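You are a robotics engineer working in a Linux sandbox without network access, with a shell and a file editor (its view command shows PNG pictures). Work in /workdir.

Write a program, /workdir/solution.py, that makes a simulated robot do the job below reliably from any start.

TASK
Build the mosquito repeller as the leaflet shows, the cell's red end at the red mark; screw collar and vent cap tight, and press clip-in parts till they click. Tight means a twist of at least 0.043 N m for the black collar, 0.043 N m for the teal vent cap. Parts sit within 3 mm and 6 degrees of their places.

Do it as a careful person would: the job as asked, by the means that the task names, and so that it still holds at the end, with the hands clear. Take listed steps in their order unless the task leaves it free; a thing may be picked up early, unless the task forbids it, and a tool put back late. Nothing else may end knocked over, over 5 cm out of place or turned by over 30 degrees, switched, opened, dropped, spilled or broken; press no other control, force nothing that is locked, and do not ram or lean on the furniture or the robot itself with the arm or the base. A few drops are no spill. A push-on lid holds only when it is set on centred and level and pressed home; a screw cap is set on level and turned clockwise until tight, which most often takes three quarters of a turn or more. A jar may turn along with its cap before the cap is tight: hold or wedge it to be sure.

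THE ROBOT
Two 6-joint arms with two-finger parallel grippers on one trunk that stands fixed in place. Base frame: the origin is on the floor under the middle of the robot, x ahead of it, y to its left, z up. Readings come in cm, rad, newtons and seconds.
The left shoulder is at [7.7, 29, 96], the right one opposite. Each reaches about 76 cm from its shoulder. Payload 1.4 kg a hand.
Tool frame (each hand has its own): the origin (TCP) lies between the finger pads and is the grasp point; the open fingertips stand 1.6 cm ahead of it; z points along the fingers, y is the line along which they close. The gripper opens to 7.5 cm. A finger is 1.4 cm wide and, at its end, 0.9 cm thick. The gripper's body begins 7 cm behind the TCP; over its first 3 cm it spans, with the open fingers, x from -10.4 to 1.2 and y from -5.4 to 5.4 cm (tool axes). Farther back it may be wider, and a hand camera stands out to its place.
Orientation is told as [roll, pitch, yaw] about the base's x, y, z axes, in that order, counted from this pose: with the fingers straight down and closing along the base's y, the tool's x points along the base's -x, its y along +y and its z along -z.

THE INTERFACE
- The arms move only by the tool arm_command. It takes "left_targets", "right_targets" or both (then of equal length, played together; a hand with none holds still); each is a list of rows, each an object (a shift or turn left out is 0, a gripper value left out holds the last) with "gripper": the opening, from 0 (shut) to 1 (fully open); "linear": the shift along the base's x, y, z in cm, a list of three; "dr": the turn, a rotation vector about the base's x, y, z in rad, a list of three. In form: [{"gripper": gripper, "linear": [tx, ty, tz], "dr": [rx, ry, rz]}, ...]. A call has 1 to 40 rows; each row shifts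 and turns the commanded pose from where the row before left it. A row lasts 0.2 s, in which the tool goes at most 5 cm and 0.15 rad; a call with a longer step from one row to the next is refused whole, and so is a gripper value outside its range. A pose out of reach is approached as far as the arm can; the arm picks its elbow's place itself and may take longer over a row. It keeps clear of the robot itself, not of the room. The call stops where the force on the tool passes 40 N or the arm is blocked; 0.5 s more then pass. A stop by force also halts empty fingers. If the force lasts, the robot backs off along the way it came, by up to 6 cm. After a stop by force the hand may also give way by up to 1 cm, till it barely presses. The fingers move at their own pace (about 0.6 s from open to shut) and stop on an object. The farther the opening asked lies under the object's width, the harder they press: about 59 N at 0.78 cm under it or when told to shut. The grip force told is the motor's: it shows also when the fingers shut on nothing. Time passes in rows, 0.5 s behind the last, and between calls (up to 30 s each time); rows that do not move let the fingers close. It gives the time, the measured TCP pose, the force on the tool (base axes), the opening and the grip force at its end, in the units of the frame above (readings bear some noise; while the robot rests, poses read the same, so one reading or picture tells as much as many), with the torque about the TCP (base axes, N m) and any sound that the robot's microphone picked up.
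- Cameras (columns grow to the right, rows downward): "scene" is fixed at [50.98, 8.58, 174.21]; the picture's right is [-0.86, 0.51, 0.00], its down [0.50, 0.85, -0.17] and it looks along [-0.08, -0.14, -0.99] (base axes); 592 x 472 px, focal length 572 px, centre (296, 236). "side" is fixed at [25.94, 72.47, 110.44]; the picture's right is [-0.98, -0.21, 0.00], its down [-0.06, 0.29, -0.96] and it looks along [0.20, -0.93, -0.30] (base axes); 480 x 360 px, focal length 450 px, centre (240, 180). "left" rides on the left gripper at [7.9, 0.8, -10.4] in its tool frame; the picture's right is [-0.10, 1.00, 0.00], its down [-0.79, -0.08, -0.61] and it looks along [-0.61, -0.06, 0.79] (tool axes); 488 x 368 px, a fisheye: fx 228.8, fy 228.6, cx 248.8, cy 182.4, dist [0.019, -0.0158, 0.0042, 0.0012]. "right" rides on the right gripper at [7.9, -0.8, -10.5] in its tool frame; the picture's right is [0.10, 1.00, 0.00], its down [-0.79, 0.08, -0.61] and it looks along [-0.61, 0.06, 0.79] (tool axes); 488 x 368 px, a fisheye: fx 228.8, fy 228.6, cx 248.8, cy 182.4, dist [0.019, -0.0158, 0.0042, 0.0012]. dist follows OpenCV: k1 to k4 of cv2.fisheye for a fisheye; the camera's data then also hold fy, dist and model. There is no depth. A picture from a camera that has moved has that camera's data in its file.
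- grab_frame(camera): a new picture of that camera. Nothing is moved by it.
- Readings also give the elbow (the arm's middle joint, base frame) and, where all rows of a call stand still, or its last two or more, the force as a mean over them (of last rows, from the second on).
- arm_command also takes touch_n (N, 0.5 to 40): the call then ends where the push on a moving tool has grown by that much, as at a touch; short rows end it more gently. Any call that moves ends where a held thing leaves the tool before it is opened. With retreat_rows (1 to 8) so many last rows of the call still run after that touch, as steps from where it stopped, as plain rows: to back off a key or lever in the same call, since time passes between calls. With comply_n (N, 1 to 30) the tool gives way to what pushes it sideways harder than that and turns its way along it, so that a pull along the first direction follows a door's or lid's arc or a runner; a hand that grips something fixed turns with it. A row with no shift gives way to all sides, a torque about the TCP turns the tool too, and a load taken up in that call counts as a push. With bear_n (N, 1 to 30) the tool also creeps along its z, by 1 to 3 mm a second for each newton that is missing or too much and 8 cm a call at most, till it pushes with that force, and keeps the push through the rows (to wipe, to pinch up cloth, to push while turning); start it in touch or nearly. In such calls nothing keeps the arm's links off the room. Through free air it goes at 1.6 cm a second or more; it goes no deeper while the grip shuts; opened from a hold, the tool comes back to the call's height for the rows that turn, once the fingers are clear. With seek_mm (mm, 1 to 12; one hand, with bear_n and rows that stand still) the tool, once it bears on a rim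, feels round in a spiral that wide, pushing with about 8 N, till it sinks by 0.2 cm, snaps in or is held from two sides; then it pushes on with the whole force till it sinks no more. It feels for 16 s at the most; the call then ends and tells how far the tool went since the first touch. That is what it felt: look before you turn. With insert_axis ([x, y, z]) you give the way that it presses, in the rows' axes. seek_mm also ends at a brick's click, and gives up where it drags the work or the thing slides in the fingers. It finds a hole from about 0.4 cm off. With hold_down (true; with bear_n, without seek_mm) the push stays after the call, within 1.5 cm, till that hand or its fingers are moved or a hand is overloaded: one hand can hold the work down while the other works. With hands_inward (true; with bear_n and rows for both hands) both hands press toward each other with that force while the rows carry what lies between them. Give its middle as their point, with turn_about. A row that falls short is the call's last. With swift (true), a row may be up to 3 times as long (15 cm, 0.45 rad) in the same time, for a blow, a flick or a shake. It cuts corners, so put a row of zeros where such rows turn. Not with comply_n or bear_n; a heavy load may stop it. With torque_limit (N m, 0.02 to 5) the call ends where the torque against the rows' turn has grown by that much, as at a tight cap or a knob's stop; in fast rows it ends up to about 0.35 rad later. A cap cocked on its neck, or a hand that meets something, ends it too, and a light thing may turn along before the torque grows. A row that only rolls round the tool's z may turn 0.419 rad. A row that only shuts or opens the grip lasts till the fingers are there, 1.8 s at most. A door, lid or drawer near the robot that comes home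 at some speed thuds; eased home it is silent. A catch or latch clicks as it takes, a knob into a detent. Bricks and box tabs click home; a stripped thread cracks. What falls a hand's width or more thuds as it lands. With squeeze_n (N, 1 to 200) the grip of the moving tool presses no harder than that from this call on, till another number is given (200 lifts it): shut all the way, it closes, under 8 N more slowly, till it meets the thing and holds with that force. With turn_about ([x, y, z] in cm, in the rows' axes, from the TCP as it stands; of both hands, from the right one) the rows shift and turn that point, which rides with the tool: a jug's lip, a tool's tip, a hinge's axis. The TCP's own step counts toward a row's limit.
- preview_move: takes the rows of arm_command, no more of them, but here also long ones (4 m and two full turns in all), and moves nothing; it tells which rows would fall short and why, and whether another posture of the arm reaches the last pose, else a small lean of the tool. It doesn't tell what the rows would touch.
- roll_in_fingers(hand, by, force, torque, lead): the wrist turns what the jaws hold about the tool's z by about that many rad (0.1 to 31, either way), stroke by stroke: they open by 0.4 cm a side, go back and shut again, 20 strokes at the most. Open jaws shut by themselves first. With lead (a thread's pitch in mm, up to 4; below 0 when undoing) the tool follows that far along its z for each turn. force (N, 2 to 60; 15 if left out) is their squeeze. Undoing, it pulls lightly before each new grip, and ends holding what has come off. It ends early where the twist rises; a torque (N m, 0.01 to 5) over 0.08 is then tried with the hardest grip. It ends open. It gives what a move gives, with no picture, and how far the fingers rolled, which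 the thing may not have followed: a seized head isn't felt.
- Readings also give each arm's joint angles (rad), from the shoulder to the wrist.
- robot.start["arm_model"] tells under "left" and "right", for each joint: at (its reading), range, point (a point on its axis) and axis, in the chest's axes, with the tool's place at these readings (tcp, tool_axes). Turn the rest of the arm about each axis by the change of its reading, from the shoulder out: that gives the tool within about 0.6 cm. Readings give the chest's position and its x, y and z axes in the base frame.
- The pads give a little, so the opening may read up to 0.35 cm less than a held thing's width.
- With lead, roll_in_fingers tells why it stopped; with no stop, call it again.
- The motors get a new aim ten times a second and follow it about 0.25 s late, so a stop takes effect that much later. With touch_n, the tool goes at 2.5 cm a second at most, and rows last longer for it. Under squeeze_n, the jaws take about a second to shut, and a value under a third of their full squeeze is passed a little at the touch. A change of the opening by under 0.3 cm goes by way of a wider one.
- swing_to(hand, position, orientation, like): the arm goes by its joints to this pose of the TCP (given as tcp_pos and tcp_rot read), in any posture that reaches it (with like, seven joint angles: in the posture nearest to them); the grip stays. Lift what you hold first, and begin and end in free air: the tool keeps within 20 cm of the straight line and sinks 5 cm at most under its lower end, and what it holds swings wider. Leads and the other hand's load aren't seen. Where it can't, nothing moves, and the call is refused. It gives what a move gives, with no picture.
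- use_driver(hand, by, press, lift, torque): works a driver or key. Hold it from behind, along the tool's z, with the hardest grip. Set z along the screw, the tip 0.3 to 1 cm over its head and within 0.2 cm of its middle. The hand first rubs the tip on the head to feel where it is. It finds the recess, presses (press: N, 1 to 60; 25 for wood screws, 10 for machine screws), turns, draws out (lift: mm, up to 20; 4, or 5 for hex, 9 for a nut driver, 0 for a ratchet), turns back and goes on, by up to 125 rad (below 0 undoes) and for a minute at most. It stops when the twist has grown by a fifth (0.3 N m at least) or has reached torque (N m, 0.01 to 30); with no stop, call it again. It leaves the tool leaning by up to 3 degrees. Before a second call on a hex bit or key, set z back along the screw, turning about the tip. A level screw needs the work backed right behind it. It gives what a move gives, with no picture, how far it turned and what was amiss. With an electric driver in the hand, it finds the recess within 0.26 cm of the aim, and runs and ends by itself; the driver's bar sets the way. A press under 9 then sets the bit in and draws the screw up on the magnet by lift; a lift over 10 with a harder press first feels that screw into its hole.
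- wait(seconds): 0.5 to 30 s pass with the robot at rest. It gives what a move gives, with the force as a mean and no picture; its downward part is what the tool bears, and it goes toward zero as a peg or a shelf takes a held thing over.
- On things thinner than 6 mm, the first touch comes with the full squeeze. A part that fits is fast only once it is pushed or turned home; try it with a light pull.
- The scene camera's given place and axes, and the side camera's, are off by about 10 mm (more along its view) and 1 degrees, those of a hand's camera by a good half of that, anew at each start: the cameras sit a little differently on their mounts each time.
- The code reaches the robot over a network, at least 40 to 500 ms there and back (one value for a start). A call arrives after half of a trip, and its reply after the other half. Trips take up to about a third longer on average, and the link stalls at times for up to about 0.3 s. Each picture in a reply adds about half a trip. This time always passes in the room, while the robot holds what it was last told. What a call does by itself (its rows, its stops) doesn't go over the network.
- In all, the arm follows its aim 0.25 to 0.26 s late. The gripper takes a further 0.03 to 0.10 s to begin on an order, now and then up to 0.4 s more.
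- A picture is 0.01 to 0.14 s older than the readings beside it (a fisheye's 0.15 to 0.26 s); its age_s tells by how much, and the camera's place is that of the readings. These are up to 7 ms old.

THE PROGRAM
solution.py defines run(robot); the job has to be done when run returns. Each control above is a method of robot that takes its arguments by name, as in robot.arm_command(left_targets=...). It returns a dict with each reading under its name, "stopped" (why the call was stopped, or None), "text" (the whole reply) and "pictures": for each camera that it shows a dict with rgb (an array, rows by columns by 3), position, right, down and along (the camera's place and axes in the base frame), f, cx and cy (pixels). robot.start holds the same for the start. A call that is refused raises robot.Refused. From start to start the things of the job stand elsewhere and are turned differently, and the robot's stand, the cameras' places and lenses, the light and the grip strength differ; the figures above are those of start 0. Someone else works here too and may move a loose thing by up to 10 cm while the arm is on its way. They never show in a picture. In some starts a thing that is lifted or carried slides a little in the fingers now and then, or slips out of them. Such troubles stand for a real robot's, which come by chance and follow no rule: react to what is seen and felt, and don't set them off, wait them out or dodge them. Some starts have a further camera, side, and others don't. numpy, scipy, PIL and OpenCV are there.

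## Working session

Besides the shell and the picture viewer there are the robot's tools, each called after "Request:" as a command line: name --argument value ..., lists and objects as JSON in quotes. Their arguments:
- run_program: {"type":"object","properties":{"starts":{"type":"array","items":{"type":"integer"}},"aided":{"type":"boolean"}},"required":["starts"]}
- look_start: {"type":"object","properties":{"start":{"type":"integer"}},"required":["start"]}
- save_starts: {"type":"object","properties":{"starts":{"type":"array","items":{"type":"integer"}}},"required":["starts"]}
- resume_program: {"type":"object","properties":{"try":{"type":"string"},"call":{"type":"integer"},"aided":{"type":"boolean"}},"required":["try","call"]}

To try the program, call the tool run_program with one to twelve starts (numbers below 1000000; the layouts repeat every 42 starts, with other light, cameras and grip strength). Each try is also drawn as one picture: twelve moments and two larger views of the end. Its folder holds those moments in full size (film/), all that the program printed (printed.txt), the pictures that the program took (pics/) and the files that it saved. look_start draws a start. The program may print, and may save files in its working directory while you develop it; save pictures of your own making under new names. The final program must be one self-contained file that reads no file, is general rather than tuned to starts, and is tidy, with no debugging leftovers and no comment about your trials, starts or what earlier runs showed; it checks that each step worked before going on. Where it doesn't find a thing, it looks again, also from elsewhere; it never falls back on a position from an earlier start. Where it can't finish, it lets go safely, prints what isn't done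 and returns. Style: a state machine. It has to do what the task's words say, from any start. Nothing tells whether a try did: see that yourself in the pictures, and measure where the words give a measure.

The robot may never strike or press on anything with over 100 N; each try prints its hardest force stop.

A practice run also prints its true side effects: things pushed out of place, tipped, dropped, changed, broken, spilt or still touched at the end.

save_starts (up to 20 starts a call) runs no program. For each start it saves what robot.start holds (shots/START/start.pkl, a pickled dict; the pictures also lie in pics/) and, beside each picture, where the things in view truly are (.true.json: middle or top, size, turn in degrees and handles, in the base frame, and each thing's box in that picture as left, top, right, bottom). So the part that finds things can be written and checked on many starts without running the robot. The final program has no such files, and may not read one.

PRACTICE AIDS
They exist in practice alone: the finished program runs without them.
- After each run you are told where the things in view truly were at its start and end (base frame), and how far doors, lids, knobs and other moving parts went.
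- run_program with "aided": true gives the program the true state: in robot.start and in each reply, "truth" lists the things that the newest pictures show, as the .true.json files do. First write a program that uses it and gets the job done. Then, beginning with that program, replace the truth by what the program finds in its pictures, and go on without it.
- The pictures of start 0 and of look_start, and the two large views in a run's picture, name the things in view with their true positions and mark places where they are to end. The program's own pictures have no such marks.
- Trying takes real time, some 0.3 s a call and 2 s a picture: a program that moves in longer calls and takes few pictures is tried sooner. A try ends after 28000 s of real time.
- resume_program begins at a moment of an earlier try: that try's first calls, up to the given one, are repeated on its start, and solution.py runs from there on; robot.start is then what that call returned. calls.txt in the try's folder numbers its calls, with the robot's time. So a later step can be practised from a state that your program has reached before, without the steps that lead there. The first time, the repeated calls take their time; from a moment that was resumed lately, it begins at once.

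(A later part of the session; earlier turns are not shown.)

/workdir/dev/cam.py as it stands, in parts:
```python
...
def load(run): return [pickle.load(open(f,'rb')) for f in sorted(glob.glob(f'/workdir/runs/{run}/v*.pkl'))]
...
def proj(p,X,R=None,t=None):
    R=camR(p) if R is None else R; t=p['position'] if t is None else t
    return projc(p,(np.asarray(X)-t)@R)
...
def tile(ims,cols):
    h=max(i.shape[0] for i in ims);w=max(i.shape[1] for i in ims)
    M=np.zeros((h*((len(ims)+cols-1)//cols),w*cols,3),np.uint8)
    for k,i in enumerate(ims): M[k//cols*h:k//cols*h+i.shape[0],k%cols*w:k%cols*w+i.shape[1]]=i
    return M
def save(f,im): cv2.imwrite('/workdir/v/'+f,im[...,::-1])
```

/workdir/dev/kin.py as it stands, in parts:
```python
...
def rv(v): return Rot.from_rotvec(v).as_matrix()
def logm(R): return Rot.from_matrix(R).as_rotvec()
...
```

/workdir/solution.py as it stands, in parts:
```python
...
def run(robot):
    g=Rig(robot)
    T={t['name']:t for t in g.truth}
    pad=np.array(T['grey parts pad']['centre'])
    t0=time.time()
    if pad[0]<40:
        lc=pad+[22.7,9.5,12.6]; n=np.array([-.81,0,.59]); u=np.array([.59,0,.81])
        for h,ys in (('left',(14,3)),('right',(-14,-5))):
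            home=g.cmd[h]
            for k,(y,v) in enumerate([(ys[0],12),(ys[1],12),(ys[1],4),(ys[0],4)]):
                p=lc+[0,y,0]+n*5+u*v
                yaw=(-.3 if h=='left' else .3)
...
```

View /workdir/v/a.png

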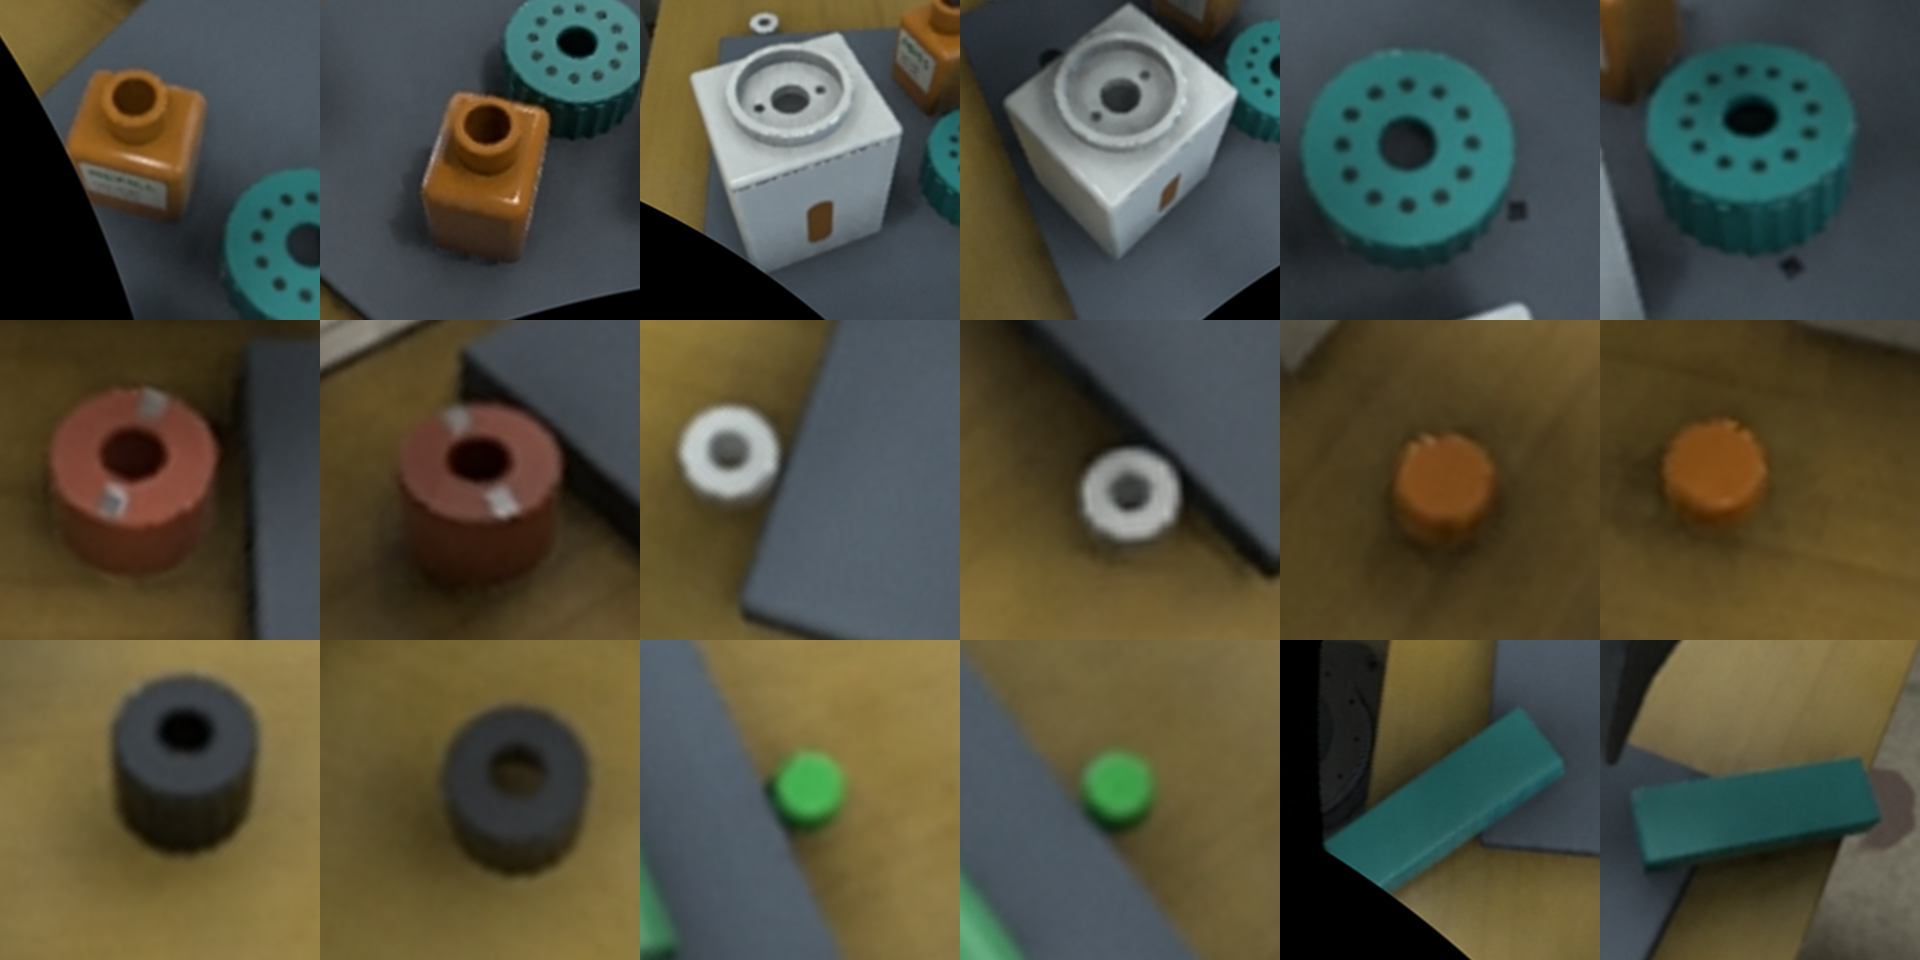

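View /workdir/v/b.png

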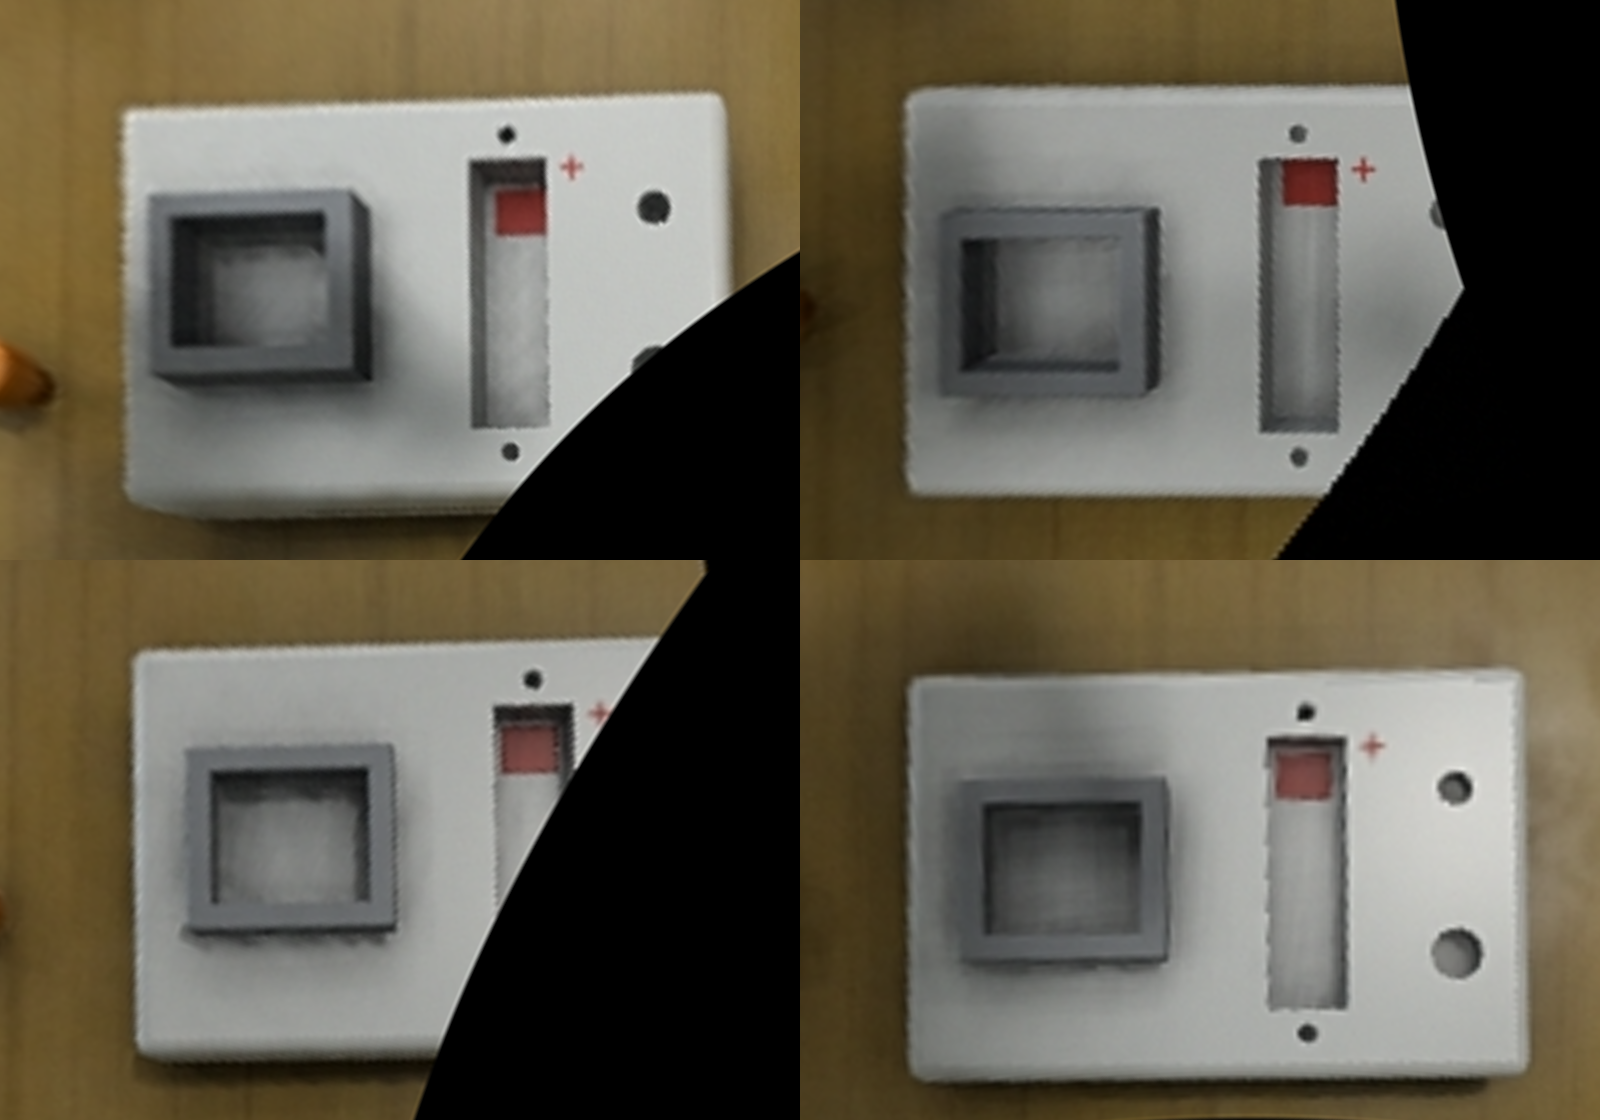

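```bash
cd /workdir/dev; cat > vis.py <<'E'
import numpy as np, cv2
from kin import rv, logm
EX,EY,EZ=np.eye(3)
def unit(v):
    v=np.asarray(v,float); return v/(np.linalg.norm(v,axis=-1,keepdims=True)+1e-12)
def cross(a,b):
    return np.stack([a[...,1]*b[...,2]-a[...,2]*b[...,1],a[...,2]*b[...,0]-a[...,0]*b[...,2],a[...,0]*b[...,1]-a[...,1]*b[...,0]],-1)
def pose(R=np.eye(3),t=(0,0,0)):
    T=np.eye(4);T[:3,:3]=R;T[:3,3]=t;return T
def inv(T): return pose(T[:3,:3].T,-T[:3,:3].T@T[:3,3])
def app(T,X): return np.asarray(X,float)@T[:3,:3].T+T[:3,3]
def nudge(T,d): return pose(rv(d[3:])@T[:3,:3],T[:3,3]+d[:3])
def gap(A,B): return np.r_[A[:3,3]-B[:3,3],logm(A[:3,:3]@B[:3,:3].T)]
CREASE,ROUNDED,DARK,MARK,SIDE=range(5)
class Shape:
    def __init__(s,step=.25):
        s.step=step;s.rows=[];s.solids=[]
    def add(s,P,T,n1,n2,out,kind,bulge=0.):
        n=len(P);b=lambda v:np.broadcast_to(v,(n,3))
        s.rows.append(np.hstack([P,b(T),b(n1),b(n2),b(out),np.full((n,1),kind),np.full((n,1),bulge)]))
    def line(s,a,b,n1,n2,out,kind,bulge=0.):
        a,b=np.array(a,float),np.array(b,float);L=np.linalg.norm(b-a)
        n=max(2,int(L/s.step+.377));u=(np.arange(n)+.5)/n
        s.add(a+u[:,None]*(b-a),(b-a)/L,n1,n2,out,kind,bulge)
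    def box(s,lo,hi,rho=0.,edges=True):
        lo,hi=np.array(lo,float),np.array(hi,float);c,h=(lo+hi)/2,(hi-lo)/2;I=np.eye(3)
        s.solids.append((np.vstack([I,-I]),np.r_[hi,-lo]-.35*rho))
        if not edges: return s
        for k in range(3):
            i,j=(k+1)%3,(k+2)%3
            for a in(-1,1):
                for b in(-1,1):
                    m=c+I[i]*a*(h[i]-rho)+I[j]*b*(h[j]-rho);e=I[k]*(h[k]-rho)
                    s.line(m-e,m+e,a*I[i],b*I[j],unit(a*I[i]+b*I[j]),ROUNDED if rho else CREASE,rho)
        return s
    def around(s,r):
        n=max(12,4*int(1.57*r/s.step+.377));a=(np.arange(n)+.5)*2*np.pi/n
        return np.c_[np.cos(a),np.sin(a),0*a]
    def cyl(s,r,z0,z1,x=0,y=0,rho=0.,ends=(1,1)):
        a=np.arange(16)*np.pi/8;N=np.c_[np.cos(a),np.sin(a),0*a];c=np.array([x,y,0.])
        s.solids.append((np.vstack([N,EZ,-EZ]),np.r_[N@c+r*.98-.35*rho,z1,-z0]))
        U=s.around(r)
        for z,g,on in((z0,-1,ends[0]),(z1,1,ends[1])):
            if on: s.add(c+U*(r-rho)+EZ*(z-g*rho),cross(EZ,U),U,g*EZ,unit(U+g*EZ),ROUNDED if rho else CREASE,rho)
        for g in(-1,1): s.line(c+EZ*(z0+rho),c+EZ*(z1-rho),EZ,EZ,g*EZ,SIDE,r)
        return s
    def hole(s,r,z,x=0,y=0,up=1,kind=DARK):
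        U=s.around(r);s.add(np.array([x,y,z])+U*r,cross(EZ,U),up*EZ,up*EZ,U,kind);return s
    def patch(s,c,u,v,kind=DARK):
        c,u,v=(np.array(a,float) for a in(c,u,v));n=unit(cross(u,v))
        for a,b in((u,v),(v,u)):
            for g in(-1,1): s.line(c+g*a-b,c+g*a+b,n,n,g*unit(a),kind)
        return s
    def done(s):
        s.E=np.vstack(s.rows);return s
    def outline(s,eye):
        E=s.E;P,T,out,kind,bulge=E[:,:3],E[:,3:6],E[:,12:15].copy(),E[:,15].astype(int),E[:,16]
        ray=unit(eye-P);f1=(E[:,6:9]*ray).sum(1);f2=(E[:,9:12]*ray).sum(1)
        side=unit(cross(T,ray));sg=np.where(kind==SIDE,(out*T).sum(1),np.sign((side*out).sum(1)))
        side*=sg[:,None]
        d=np.linalg.norm(eye-P,axis=1);sb=np.minimum(bulge/d,.9)
        P=P+bulge[:,None]*(side*np.sqrt(1-sb*sb)[:,None]+ray*sb[:,None])
        rim=(f1*f2<0)|(kind==SIDE)
        ok=np.where(kind==SIDE,np.abs(f1)<.97,np.where(kind==ROUNDED,rim,np.maximum(f1,f2)>np.where(kind>=DARK,.2,.04)))
        ok&=np.abs((T*ray).sum(1))<.97
        return P,T,side,kind,rim,ok
    def blocks(s,P,eye,grow=-.03):
        hit=np.zeros(len(P),bool);D=eye-P
        for N,b in s.solids:
            a=D@N.T;c=b+grow-P@N.T
            with np.errstate(divide='ignore',invalid='ignore'): t=c/a
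            hit|=np.maximum(np.where(a<0,t,0).max(1),0)<np.minimum(np.where(a>=0,t,1).min(1),1)
        return hit
class View:
    def __init__(s,p):
        s.p=p;s.rgb=p['rgb'];s.f=np.array([p['f'],p.get('fy',p['f'])]);s.c=np.array([p['cx'],p['cy']])-.5
        s.k=p['dist'] if p.get('model')=='fisheye' else None
        u,_,v=np.linalg.svd(np.array([p['right'],p['down'],p['along']]).T)
        s.T=pose(u@v,p['position']);s.told=s.T.copy()
        s.img=cv2.GaussianBlur(s.rgb.astype(np.float32),(0,0),.6)
    def pix(s,X):
        if s.k is None: return s.c+s.f*X[...,:2]/np.maximum(X[...,2:],1e-3)
        r=np.hypot(X[...,0],X[...,1])+1e-9;a=np.arctan2(r,X[...,2]);b=np.minimum(a*a,2.5);k=s.k
        return s.c+s.f*X[...,:2]*(a*(1+b*(k[0]+b*(k[1]+b*(k[2]+b*k[3]))))/r)[...,None]
    def project(s,X): return s.pix((np.asarray(X,float)-s.T[:3,3])@s.T[:3,:3])
    def inside(s,uv,m=3):
        h,w=s.rgb.shape[:2];ok=(uv[...,0]>m)&(uv[...,0]<w-1-m)&(uv[...,1]>m)&(uv[...,1]<h-1-m)
        return ok if s.k is None else ok&(np.linalg.norm(uv-s.c,axis=-1)<240-m)
    def sample(s,uv,img=None):
        uv=uv.astype(np.float32);return cv2.remap(s.img if img is None else img,uv[...,0],uv[...,1],cv2.INTER_LINEAR,borderMode=cv2.BORDER_REPLICATE)
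def contour(v,shape,T,others=(),mask=None):
    eye=app(inv(T),v.T[:3,3]);P,Tn,side,kind,rim,ok=shape.outline(eye)
    X=app(T,P);uv=v.project(X);ok&=v.inside(uv)
    i=np.flatnonzero(ok);i=i[~shape.blocks(P[i]+.04*side[i]*rim[i,None],eye)]
    for o,To in others:
        Ti=inv(To);i=i[~o.blocks(app(Ti,X[i]),app(Ti,v.T[:3,3]),-.03)]
    if mask is not None: i=i[~mask[uv[i,1].round().astype(int),uv[i,0].round().astype(int)]]
    X=X[i];uv=uv[i]
    t=unit(v.project(X+.01*Tn[i]@T[:3,:3].T)-uv);n=np.c_[t[:,1],-t[:,0]]
    n*=np.sign((n*(v.project(X+.01*side[i]@T[:3,:3].T)-uv)).sum(1))[:,None]
    return i,X,uv,n,kind[i],rim[i]
def response(v,uv,n,kind,reach):
    s=np.arange(-reach-.5,reach+.6,.5);t=np.c_[-n[:,1],n[:,0]]
    C=sum(v.sample(uv[:,None]+s[None,:,None]*n[:,None]+o*t[:,None]) for o in(-1,0,1))/3
    G=C[:,2:]-C[:,:-2];L=G.mean(2);ch=G-L[...,None]
    g=np.sqrt(L*L+1.5*(ch*ch).sum(2))
    g=np.where((kind==DARK)[:,None],np.maximum(L,0),g)
    return s[1:-1],g,C[:,1:-1]
def pick(s,g,reach):
    peak=np.zeros_like(g,bool);peak[:,1:-1]=(g[:,1:-1]>=g[:,:-2])&(g[:,1:-1]>g[:,2:])
    sc=peak*np.sqrt(g)*np.exp(-.5*(s/(.6*reach))**2)
    j=np.clip(sc.argmax(1),1,len(s)-2);r=np.arange(len(g));a,b,c=g[r,j-1],g[r,j],g[r,j+1]
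    d=s[j]+.5*np.clip(.5*(a-c)/np.minimum(a-2*b+c,-1e-6),-1,1)
    return d,peak[r,j]*b*b/(b*b+16)
def grad(v,X,n):
    uv=v.project(X);return np.stack([((v.project(X+.01*e)-uv)*n).sum(1)/.01 for e in np.eye(3)],1)
def draw(v,items,z=3,box=None):
    im=cv2.resize(v.rgb,None,fx=z,fy=z,interpolation=cv2.INTER_CUBIC)
    for uv in items:
        for u in uv: cv2.circle(im,tuple(np.round(((u+.5)*z-.5)*16).astype(int)),14,(255,0,255),-1,cv2.LINE_AA,4)
    return im
E
cat > models.py <<'E'
from vis import *
PAR=dict(ft=2.4,fr=.3,sx=-3.8,sy=0,sa=2.45,sb=2.2,si=1.85,sj=1.55,bx=2.2,by=0,bw=.95,bl=3.35,py=4.,pr=.21,lx=5.9,ly=2.1,lr=.42,ux=5.9,uy=-1.95,ur=.62,rz=1.2,ry=2.6,rw=.7,rl=.6,
 st=6.8,sr=.15,so=2.1,sn=1.8,sf=6.2,sh=.6,sp=1.0,spr=.17,wz=2.6,wh=.9,ww=.4,
 rb=4.2,rr=.3,rn=1.,rh=.6, cr=2.4,ch=.6,cq=1.5,cqr=.16, gr=1.4,gh=.5,gz=.5, kr=1.3,kh=.45, hr=.8,hh=.35,hz=.8,hs=.55, br=.9,bz=.8,bs=.55,brr=.15,er=.65,ez=.8,es=.38,err=.12, vz=.6,vr=.1,cz=2.1,padr=0)
def build(p):
    g=type('G',(),p);M={}
    s=Shape(.4).box((-7.6,-5,0),(7.6,5,g.ft),g.fr)
    s.box((g.sx-g.sa,g.sy-g.sb,g.ft),(g.sx+g.sa,g.sy+g.sb,3.2)).patch((g.sx,g.sy,3.2),(g.si,0,0),(0,g.sj,0),MARK)
    s.patch((g.bx,g.by,g.ft),(g.bw,0,0),(0,g.bl,0))
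    s.step=.2
    for y in(-g.py,g.py): s.hole(g.pr,g.ft,g.bx,g.by+y)
    s.hole(g.lr,g.ft,g.lx,g.ly).hole(g.ur,g.ft,g.ux,g.uy)
    M['foot']=s
    M['pad']=Shape(.6).box((-11.2,-14.5,0),(11.2,14.5,1.4))
    s=Shape(.3).box((-2.8,-2.5,0),(2.8,2.5,g.st),g.sr).cyl(g.so,g.st,7.4).hole(g.sn,7.4,kind=MARK).patch((0,-2.5,g.wz),(g.ww,0,0),(0,0,g.wh),MARK)
    M['shell']=s
    M['refill']=Shape(.25).box((-1.8,-1.5,0),(1.8,1.5,g.rb),g.rr).cyl(g.rn,g.rb,5.4).hole(g.rh,5.4)
    s=Shape(.25).cyl(g.cr,0,2.4).hole(g.ch,2.4);M['cap']=s
    M['ring']=Shape(.2).cyl(g.gr,g.gz,2.2).hole(g.gh,2.2)
    M['collar']=Shape(.2).cyl(g.kr,0,2.2).hole(g.kh,2.2)
    M['holder']=Shape(.15).cyl(g.hr,g.hz,1.4).cyl(g.hs,0,g.hz,ends=(1,0)).hole(g.hh,1.4)
    M['button']=Shape(.15).cyl(g.br,g.bz,1.6,rho=g.brr).cyl(g.bs,0,g.bz,ends=(1,0))
    M['lens']=Shape(.15).cyl(g.er,g.ez,1.6,rho=g.err).cyl(g.es,0,g.ez,ends=(1,0))
    M['cover']=Shape(.3).box((-1.35,-4.4,g.vz),(1.35,4.4,1.9))
    M['cell']=Shape(.25).cyl(.9,0,6.4)
    M['wick']=Shape(.3).cyl(.35,0,8.5)
    return {k:v.done() for k,v in M.items()}
NAMES=dict(foot='weighted heater foot',cell='green heater cell',refill='amber refill',wick='beige wick',cover='teal cell cover',holder='white wick holder',collar='black collar',shell='white heater shell',ring='brown heating ring',cap='teal vent cap',button='orange button cap',lens='green lamp lens',pad='grey parts pad',leaflet='mosquito repeller leaflet')
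def true_poses(tr):
    out={};T={t['name']:t for t in tr}
    for k,n in NAMES.items():
        if n not in T or k=='leaflet': continue
        t=T[n];c=np.array(t['centre'])
        if k=='pad': out[k]=pose(np.eye(3),c-[0,0,.7])
        elif k=='cell': out[k]=pose(rv([0,np.pi/2,0]),c-[3.25,0,0])
        elif t['tilt']==0: out[k]=pose(rv([0,0,np.radians(t['yaw'])]),[c[0],c[1],t['foot_top_z'][0]])
    return out
E
cat > loc.py <<'E'
from models import *
from cam import load,tile,save
import cv2
def finger_mask(V):
    A=np.array([v.rgb.astype(np.float32) for v in V]);m=(np.percentile(A.max(3),75,axis=0)<62)
    m[:150]=0
    h=np.zeros(m.shape,np.uint8)
    for pts in ([(178,150),(195,160),(192,300),(85,290),(95,240)],[(302,150),(325,155),(415,240),(420,300),(305,300)],[(85,285),(420,285),(420,368),(85,368)]):
        cv2.fillPoly(h,[np.array(pts)],1)
    return cv2.dilate(h,np.ones((7,7),np.uint8))>0
def localise(v,M,O,names,mask,reaches=(16,12,9,7,5,4,3,2,2),sig=(1,1,1,.07,.07,.07),T0=None):
    T0=v.T.copy() if T0 is None else T0;L=np.diag(1/np.array(sig)**2)
    for reach in reaches:
        H=np.zeros((6,6));b=np.zeros(6);score=0
        for k in names:
            i,X,uv,n,kind,rim=contour(v,M[k],O[k],[(M[o],O[o]) for o in O if o!=k and o!='pad'],mask)
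            if len(i)<2: continue
            s,g,_=response(v,uv,n,kind,reach);d,w=pick(s,g,reach)
            G=grad(v,X,n);J=-np.c_[G,cross(X-v.T[:3,3],G)]
            score+=(w*np.exp(-.5*(d/.7)**2)).sum()
            w=w/(1+(d/(.25*reach))**2)/(.3*reach)**2
            H+=J.T@(J*w[:,None]);b+=J.T@(w*d)
        v.T=nudge(v.T,np.linalg.solve(H+L,b-L@gap(v.T,T0)))
    return score,H
E
cat > t1.py <<'E'
from loc import *
import sys,pickle,time
run=sys.argv[1];W=load(run);M=build(PAR);O=true_poses(W[44]['truth'])
V=[View(p) for p in W[:44]];mask=finger_mask(V[:22]);rng=np.random.default_rng(0)
np.set_printoptions(precision=2,suppress=True,linewidth=170)
ims=[]
for k,v in enumerate(V):
    best=None
    for tr in range(8):
        v.T=v.told.copy()
        if tr: v.T=nudge(v.T,rng.normal(size=6)*[.3,.3,.3,.03,.03,.03])
        if tr==1 and k: v.T=v.told@inv(V[k-1].told)@V[k-1].T
        sc,H=localise(v,M,O,['foot','pad','shell','cap','refill','ring','collar','cell'],mask,T0=v.told,reaches=(12,9,7,5,4,3,2,2))
        if best is None or sc>best[0]: best=(sc,v.T.copy(),H)
    v.T=best[1];v.H=best[2];e=gap(inv(v.told)@v.T,np.eye(4))
    print(k,int(best[0]),e[:3],np.degrees(e[3:]))
    if k%4==0: ims.append(draw(v,[contour(v,M[k],O[k],mask=mask)[2] for k in O],1.3))
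pickle.dump([(v.T,v.H) for v in V],open(f'/workdir/runs/{run}/cams.pkl','wb'))
save('a.png',tile(ims[:9],3))
E
export OMP_NUM_THREADS=1; time python3 t1.py 006_start7
```

```text
0 605 [ 0.11 -0.15  0.65] [-0.63  0.87 -0.42]
1 405 [-0.69 -0.06  0.9 ] [-0.62  1.92 -0.92]
2 570 [-0.36  0.03  0.85] [-0.48  1.46 -0.41]
3 516 [-0.15 -0.48  1.12] [-1.32  1.56  0.1 ]
4 648 [-0.16 -0.13  0.85] [-0.25  1.67 -0.36]
5 692 [-0.16 -0.11  0.61] [-0.68  0.56  0.14]
6 555 [ 0.49 -0.41  0.65] [-1.08 -0.3  -0.71]
7 667 [-0.19 -0.38  0.74] [-1.62  0.78 -0.93]
8 382 [-0.34 -0.34  0.67] [-1.61  0.97 -0.58]
9 510 [-0.2  -0.03  0.86] [-0.39  1.36 -0.76]
10 246 [-0.08  0.28  1.15] [ 0.88  0.74 -0.59]
11 732 [ 0.12 -0.55  0.69] [-1.22  0.4  -0.43]
12 575 [-0.15 -0.61  1.05] [-1.54  0.98 -0.58]
13 531 [-0.2  -0.48  0.82] [-0.97  0.31 -0.5 ]
14 468 [-0.11 -0.32  1.02] [-0.86  0.95 -0.26]
15 571 [-0.19 -0.36  0.55] [-0.78  0.89 -0.39]
16 540 [ 0.05 -0.41  0.42] [-1.1  -0.15 -0.58]
17 489 [-0.3  -0.35  0.89] [-1.18  1.46 -0.57]
18 417 [-0.35 -0.46  0.99] [-1.59  1.2  -0.22]
19 485 [-0.45  0.01  0.67] [-0.42  1.67  0.14]
20 513 [-0.18 -0.2   1.09] [-0.67  1.52 -0.73]
21 577 [-0.51 -0.17  0.71] [-0.81  1.36  0.27]
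22 587 [-0.36  0.66  0.78] [ 0.99 -0.6  -1.02]
23 515 [-0.17  0.56  0.64] [ 1.5  -0.81 -1.1 ]
24 480 [-0.4   0.28  0.34] [1.97 0.52 0.63]
25 666 [-0.28  0.27  0.36] [ 2.22  0.9  -0.04]
26 484 [-0.25 -0.05  0.4 ] [1.62 1.71 0.82]
27 445 [-0.44  0.04  0.52] [1.25 1.46 0.88]
28 578 [-0.21  0.57  0.74] [ 1.57 -0.26 -1.38]
29 487 [0.12 0.28 0.59] [1.51 1.29 0.45]
30 520 [-0.31  0.11  0.44] [2.05 1.63 0.49]
31 205 [0.22 0.53 0.29] [ 1.5  -0.54 -1.88]
32 498 [-0.64  0.63  0.32] [1.41 0.65 0.83]
33 306 [-0.07  0.5   0.53] [1.21 1.08 1.01]
34 435 [-0.4   0.4   0.49] [1.71 1.55 0.79]
35 578 [-0.06 -0.23  0.26] [1.74 1.73 0.58]
36 202 [0.01 0.43 0.53] [ 1.45  0.1  -0.74]
37 499 [-0.53  0.2   0.82] [ 0.48 -1.03 -1.6 ]
38 152 [0.59 0.24 0.3 ] [ 0.07 -1.71 -1.57]
39 588 [-0.37  0.38  0.31] [2.12 0.04 0.58]
40 213 [-0.1   0.61  0.58] [ 1.96  0.27 -0.77]
41 686 [-0.39  0.69  0.57] [1.92 0.71 0.49]
42 633 [0.32 0.31 0.71] [0.88 1.03 0.97]
43 440 [-0.25  0.19  0.49] [1.11 1.14 0.28]
real	1m57.649s
user	1m55.482s
sys	0m0.551s
```

View /workdir/v/a.png

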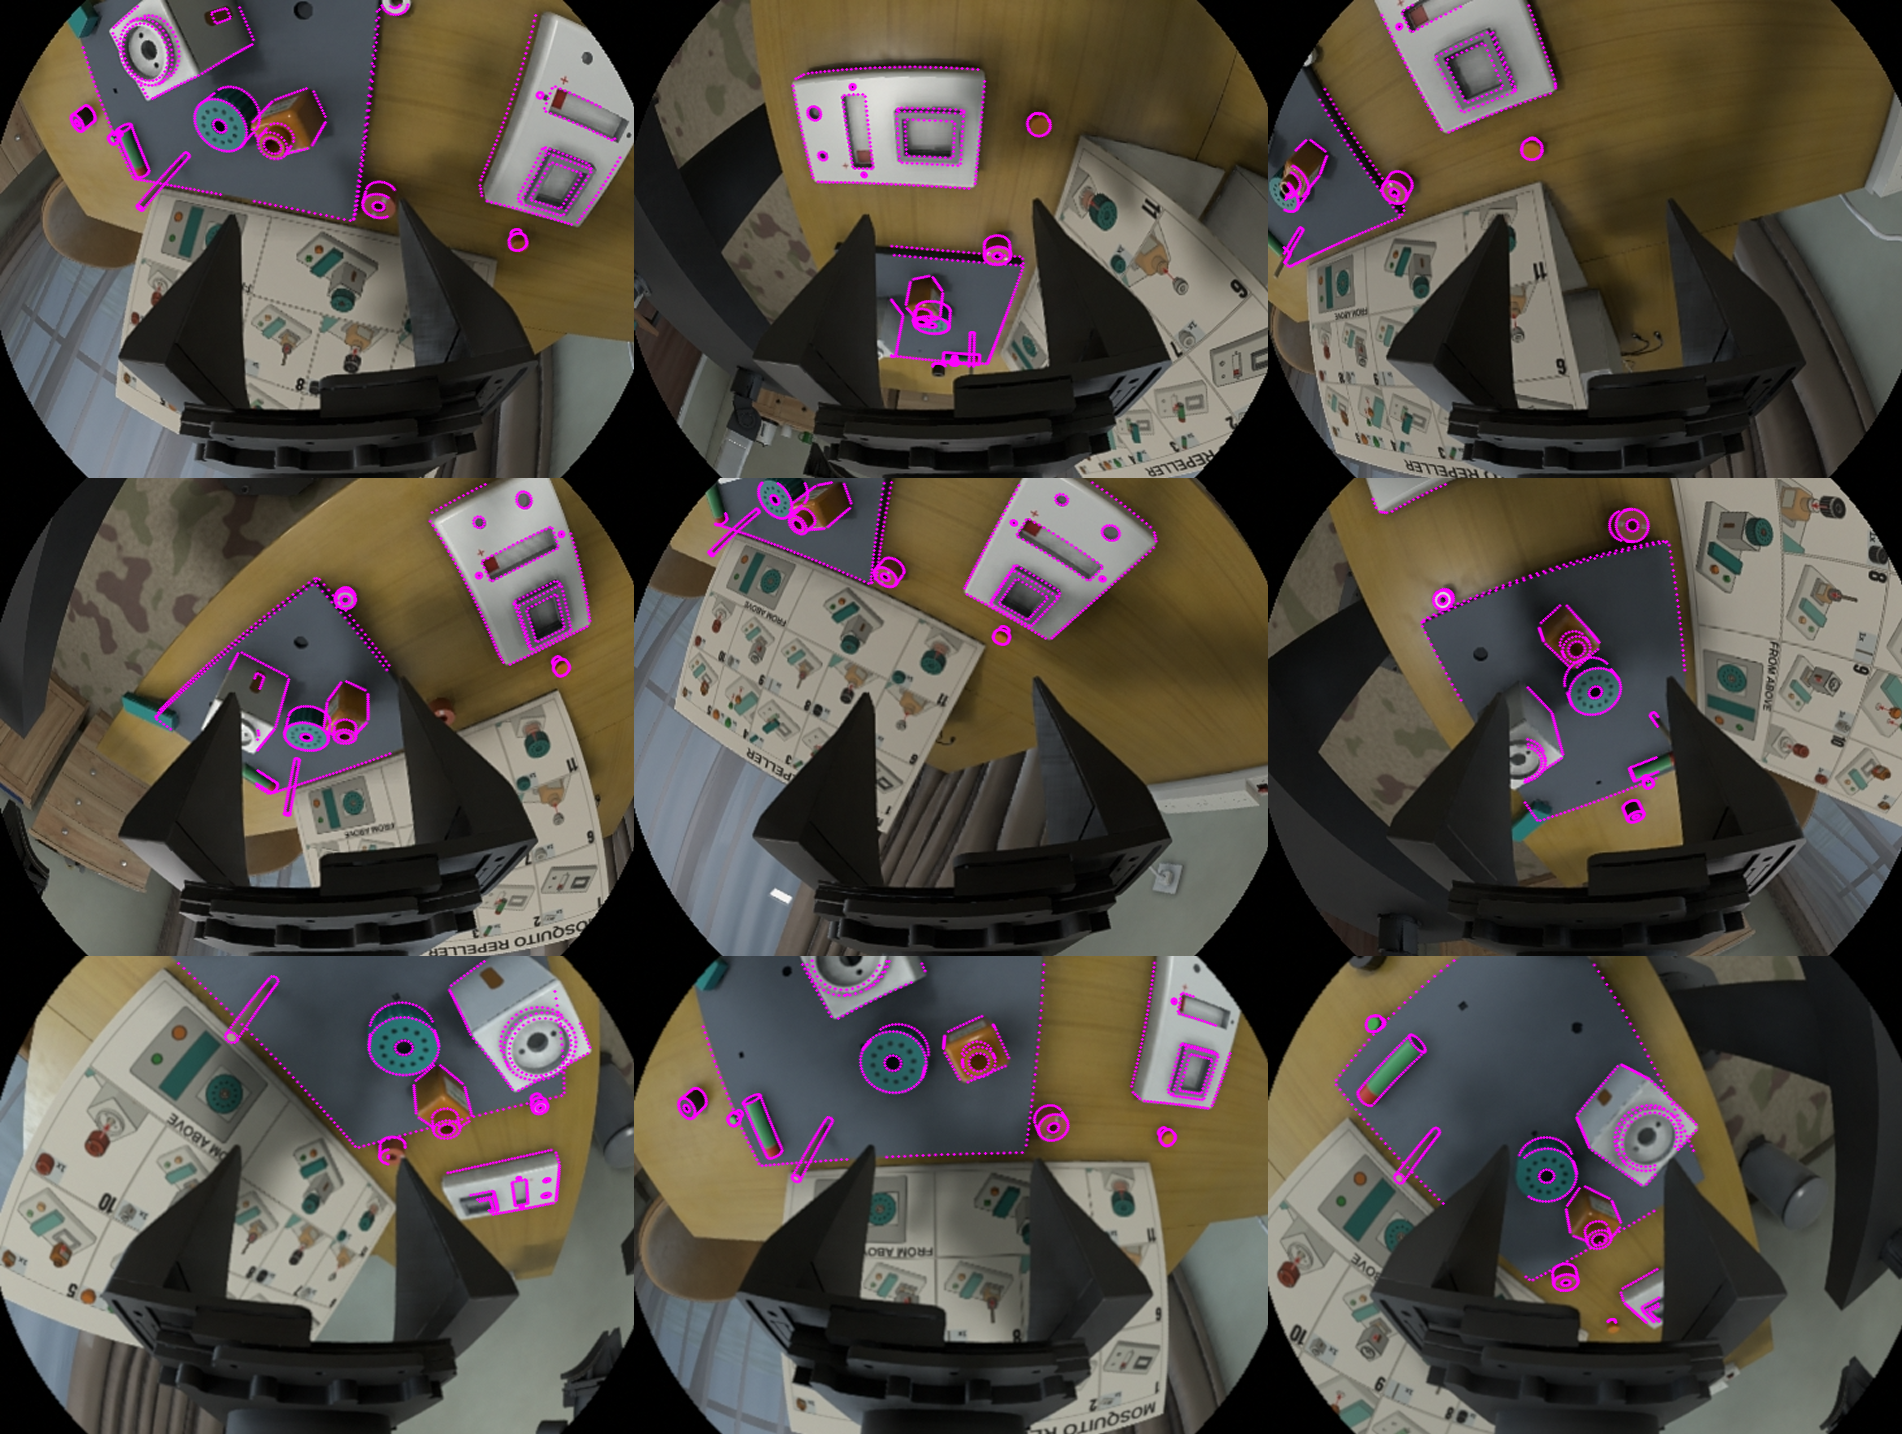

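```bash
cd /workdir/dev; python3 - <<'E'
import re
s=open('vis.py').read()
s=s.replace("""        s.E=np.vstack(s.rows);return s""","""        s.E=np.vstack(s.rows);lo,hi=s.E[:,:3].min(0),s.E[:,:3].max(0);s.mid=(lo+hi)/2
        s.size=(np.linalg.norm(s.E[:,:3]-s.mid,axis=1)+s.E[:,16]).max()+.2;return s""")
s=s.replace("""        Ti=inv(To);i=i[~o.blocks(app(Ti,X[i]),app(Ti,v.T[:3,3]),-.03)]""","""        c=app(To,o.mid)-v.T[:3,3];near=(D[i]@c)**2>c@c-o.size**2
        if near.any():
            Ti=inv(To);near[near]=o.blocks(app(Ti,X[i[near]]),app(Ti,v.T[:3,3]));i=i[~near]""")
s=s.replace("""    for o,To in others:""","""    D=unit(X-v.T[:3,3])
    for o,To in others:""")
s=s.replace("""    def __init__(s,step=.25):
        s.step=step;""","""    COUNTS=None;AT=0
    def count(s,n):
        if Shape.COUNTS is None: return n
        if Shape.AT>=len(Shape.COUNTS): Shape.COUNTS.append(n)
        Shape.AT+=1;return Shape.COUNTS[Shape.AT-1]
    def __init__(s,step=.25):
        s.step=step;""").replace("n=max(2,int(L/s.step+.377))","n=s.count(max(2,int(L/s.step+.377)))").replace("n=max(12,4*int(1.57*r/s.step+.377))","n=s.count(max(12,4*int(1.57*r/s.step+.377)))")
open('vis.py','w').write(s)
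E
cat > ba.py <<'E'
from loc import *
import sys,pickle,json,os
np.set_printoptions(precision=2,suppress=True,linewidth=170)
def B(p):
    Shape.AT=0;return build(p)
def ba(sets,P,free,reaches):
    Shape.COUNTS=[]
    for reach in reaches:
        M=B(P);Md=[]
        for f in free:
            q=dict(P);q[f]+=.002;Md.append(B(q))
        dep={k:[j for j in range(len(free)) if np.abs(Md[j][k].E-M[k].E).max()>0] for k in M}
        n=len(free);idx={}
        for a,(V,O,O0,mask) in enumerate(sets):
            for k in O: idx[a,k]=n;n+=6
            for j in range(len(V)): idx[a,j]=n;n+=6
        H=np.zeros((n,n));b=np.zeros(n);res=[]
        for j,f in enumerate(free): H[j,j]+=1/.2**2
        for a,(V,O,O0,mask) in enumerate(sets):
            for k in O:
                sl=slice(idx[a,k],idx[a,k]+6);L=np.diag(1/np.array([.03,.03,.002,.0003,.0003,.005 if k not in('pad',) else .001])**2)
                if k=='cell': L=np.diag(1/np.array([.05,.05,.05,.02,.02,.02])**2)
                H[sl,sl]+=L*30;b[sl]-=30*L@gap(O[k],O0[k])
            for j,v in enumerate(V):
                sl=slice(idx[a,j],idx[a,j]+6);H[sl,sl]+=np.diag([1,1,1,200,200,200]);v.H=np.zeros((6,6));v.sc=0
                for k in O:
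                    i,X,uv,nn,kind,rim=contour(v,M[k],O[k],[(M[o],O[o]) for o in O if o!=k and o!='pad'],mask)
                    if len(i)<2: continue
                    s,g,_=response(v,uv,nn,kind,reach);d,w=pick(s,g,reach);G=grad(v,X,nn)
                    eye=app(inv(O[k]),v.T[:3,3]);P0=M[k].outline(eye)[0][i]
                    Jp=[((Md[q][k].outline(eye)[0][i]-P0)@O[k][:3,:3].T*G).sum(1)/.002 for q in dep[k]]
                    J=np.c_[-G,-cross(X-v.T[:3,3],G),G,cross(X-O[k][:3,3],G),np.array(Jp).reshape(len(Jp),len(i)).T]
                    c=np.r_[idx[a,j]+np.arange(6),idx[a,k]+np.arange(6),dep[k]].astype(int)
                    res.append(d[w>.5]);v.sc+=(w*np.exp(-2*d*d)).sum()
                    w=w/(1+(d/(.2*reach))**2)/.3**2
                    h=J.T@(J*w[:,None]);H[np.ix_(c,c)]+=h;b[c]+=J.T@(w*d);v.H+=h[:6,:6]
        x=np.linalg.solve(H,b)
        for j,f in enumerate(free): P[f]+=x[j]
        for a,(V,O,O0,mask) in enumerate(sets):
            for k in O: O[k]=nudge(O[k],x[idx[a,k]:idx[a,k]+6])
            for j,v in enumerate(V): v.T=nudge(v.T,x[idx[a,j]:idx[a,j]+6])
        print(reach,'mad',np.median(np.abs(np.concatenate(res))),flush=True)
    Shape.COUNTS=None
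    print({f:round(float(P[f]),3) for f in free})
if __name__=='__main__':
    sets=[]
    for run in sys.argv[1:]:
        W=load(run);V=[View(p) for p in W[:44]];O=true_poses(W[44]['truth'])
        for v,c in zip(V,pickle.load(open(f'/workdir/runs/{run}/cams.pkl','rb'))): v.T=c[0]
        sets.append((V,O,{k:t.copy() for k,t in O.items()},finger_mask(V[:22])))
    P=dict(PAR);ba(sets,P,list(P),[5,4,4,3,3,3,2,2,2,2,2,2])
    json.dump(P,open('par.json','w'));M=build(P)
    for run,(V,O,O0,m) in zip(sys.argv[1:],sets):
        pickle.dump([(v.T,v.H,v.sc) for v in V],open(f'/workdir/runs/{run}/cams2.pkl','wb'))
        pickle.dump(O,open(f'/workdir/runs/{run}/objs.pkl','wb'))
        print({k:gap(O[k],O0[k])[[0,1,5]].round(3).tolist() for k in O})
E
export OMP_NUM_THREADS=1 OPENBLAS_NUM_THREADS=1; python3 t1.py 006_start49 > /tmp/o49; time python3 ba.py 006_start7 006_start49
```

```text
5 mad 0.3960909992456436
4 mad 0.2542128562927246
4 mad 0.22404104471206665
3 mad 0.2105611115694046
3 mad 0.20690327882766724
3 mad 0.20499569177627563
2 mad 0.19504547119140625
2 mad 0.19250760972499847
2 mad 0.19148483872413635
2 mad 0.19053658097982407
2 mad 0.19048649817705154
2 mad 0.19054348766803741
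{'ft': 2.437, 'fr': 0.409, 'sx': -3.56, 'sy': 0.003, 'sa': 2.44, 'sb': 2.134, 'si': 1.862, 'sj': 1.57, 'bx': 2.253, 'by': -0.01, 'bw': 0.964, 'bl': 3.309, 'py': 3.911, 'pr': 0.19, 'lx': 5.856, 'ly': 1.996, 'lr': 0.384, 'ux': 5.855, 'uy': -2.014, 'ur': 0.592, 'rz': 1.2, 'ry': 2.6, 'rw': 0.7, 'rl': 0.6, 'st': 6.835, 'sr': 0.122, 'so': 1.983, 'sn': 1.69, 'sf': 6.2, 'sh': 0.6, 'sp': 1.0, 'spr': 0.17, 'wz': 2.709, 'wh': 1.427, 'ww': 0.479, 'rb': 4.256, 'rr': 0.461, 'rn': 0.903, 'rh': 0.567, 'cr': 2.437, 'ch': 0.642, 'cq': 1.5, 'cqr': 0.16, 'gr': 1.421, 'gh': 0.531, 'gz': 0.423, 'kr': 1.292, 'kh': 0.479, 'hr': 0.838, 'hh': 0.335, 'hz': 1.382, 'hs': 0.543, 'br': 0.819, 'bz': 0.737, 'bs': 0.462, 'brr': 0.009, 'er': 0.6, 'ez': 0.822, 'es': 0.283, 'err': 0.087, 'vz': 0.6, 'vr': 0.1, 'cz': 2.1, 'padr': 0.0}
{'foot': [0.019, 0.086, 0.007], 'cell': [-0.002, -0.014, -0.002], 'refill': [-0.009, -0.001, -0.0], 'wick': [0.017, -0.011, -0.0], 'holder': [-0.033, 0.016, -0.0], 'collar': [0.014, -0.052, -0.0], 'shell': [-0.03, 0.002, -0.005], 'ring': [0.007, 0.007, -0.0], 'cap': [-0.003, -0.005, -0.0], 'button': [0.027, 0.021, 0.0], 'lens': [0.006, -0.045, -0.0], 'pad': [-0.015, -0.014, 0.001]}
{'foot': [0.021, 0.088, 0.007], 'cell': [0.002, -0.021, -0.003], 'refill': [-0.007, 0.004, -0.001], 'wick': [0.023, -0.016, -0.0], 'holder': [-0.033, 0.021, 0.0], 'collar': [0.013, -0.055, 0.0], 'shell': [-0.031, 0.003, -0.005], 'ring': [0.006, 0.009, -0.0], 'cap': [-0.0, -0.008, -0.0], 'button': [0.019, 0.02, -0.0], 'lens': [-0.0, -0.045, -0.0], 'pad': [-0.012, -0.013, 0.001]}
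real	1m16.449s
user	1m15.521s
sys	0m0.761s
```

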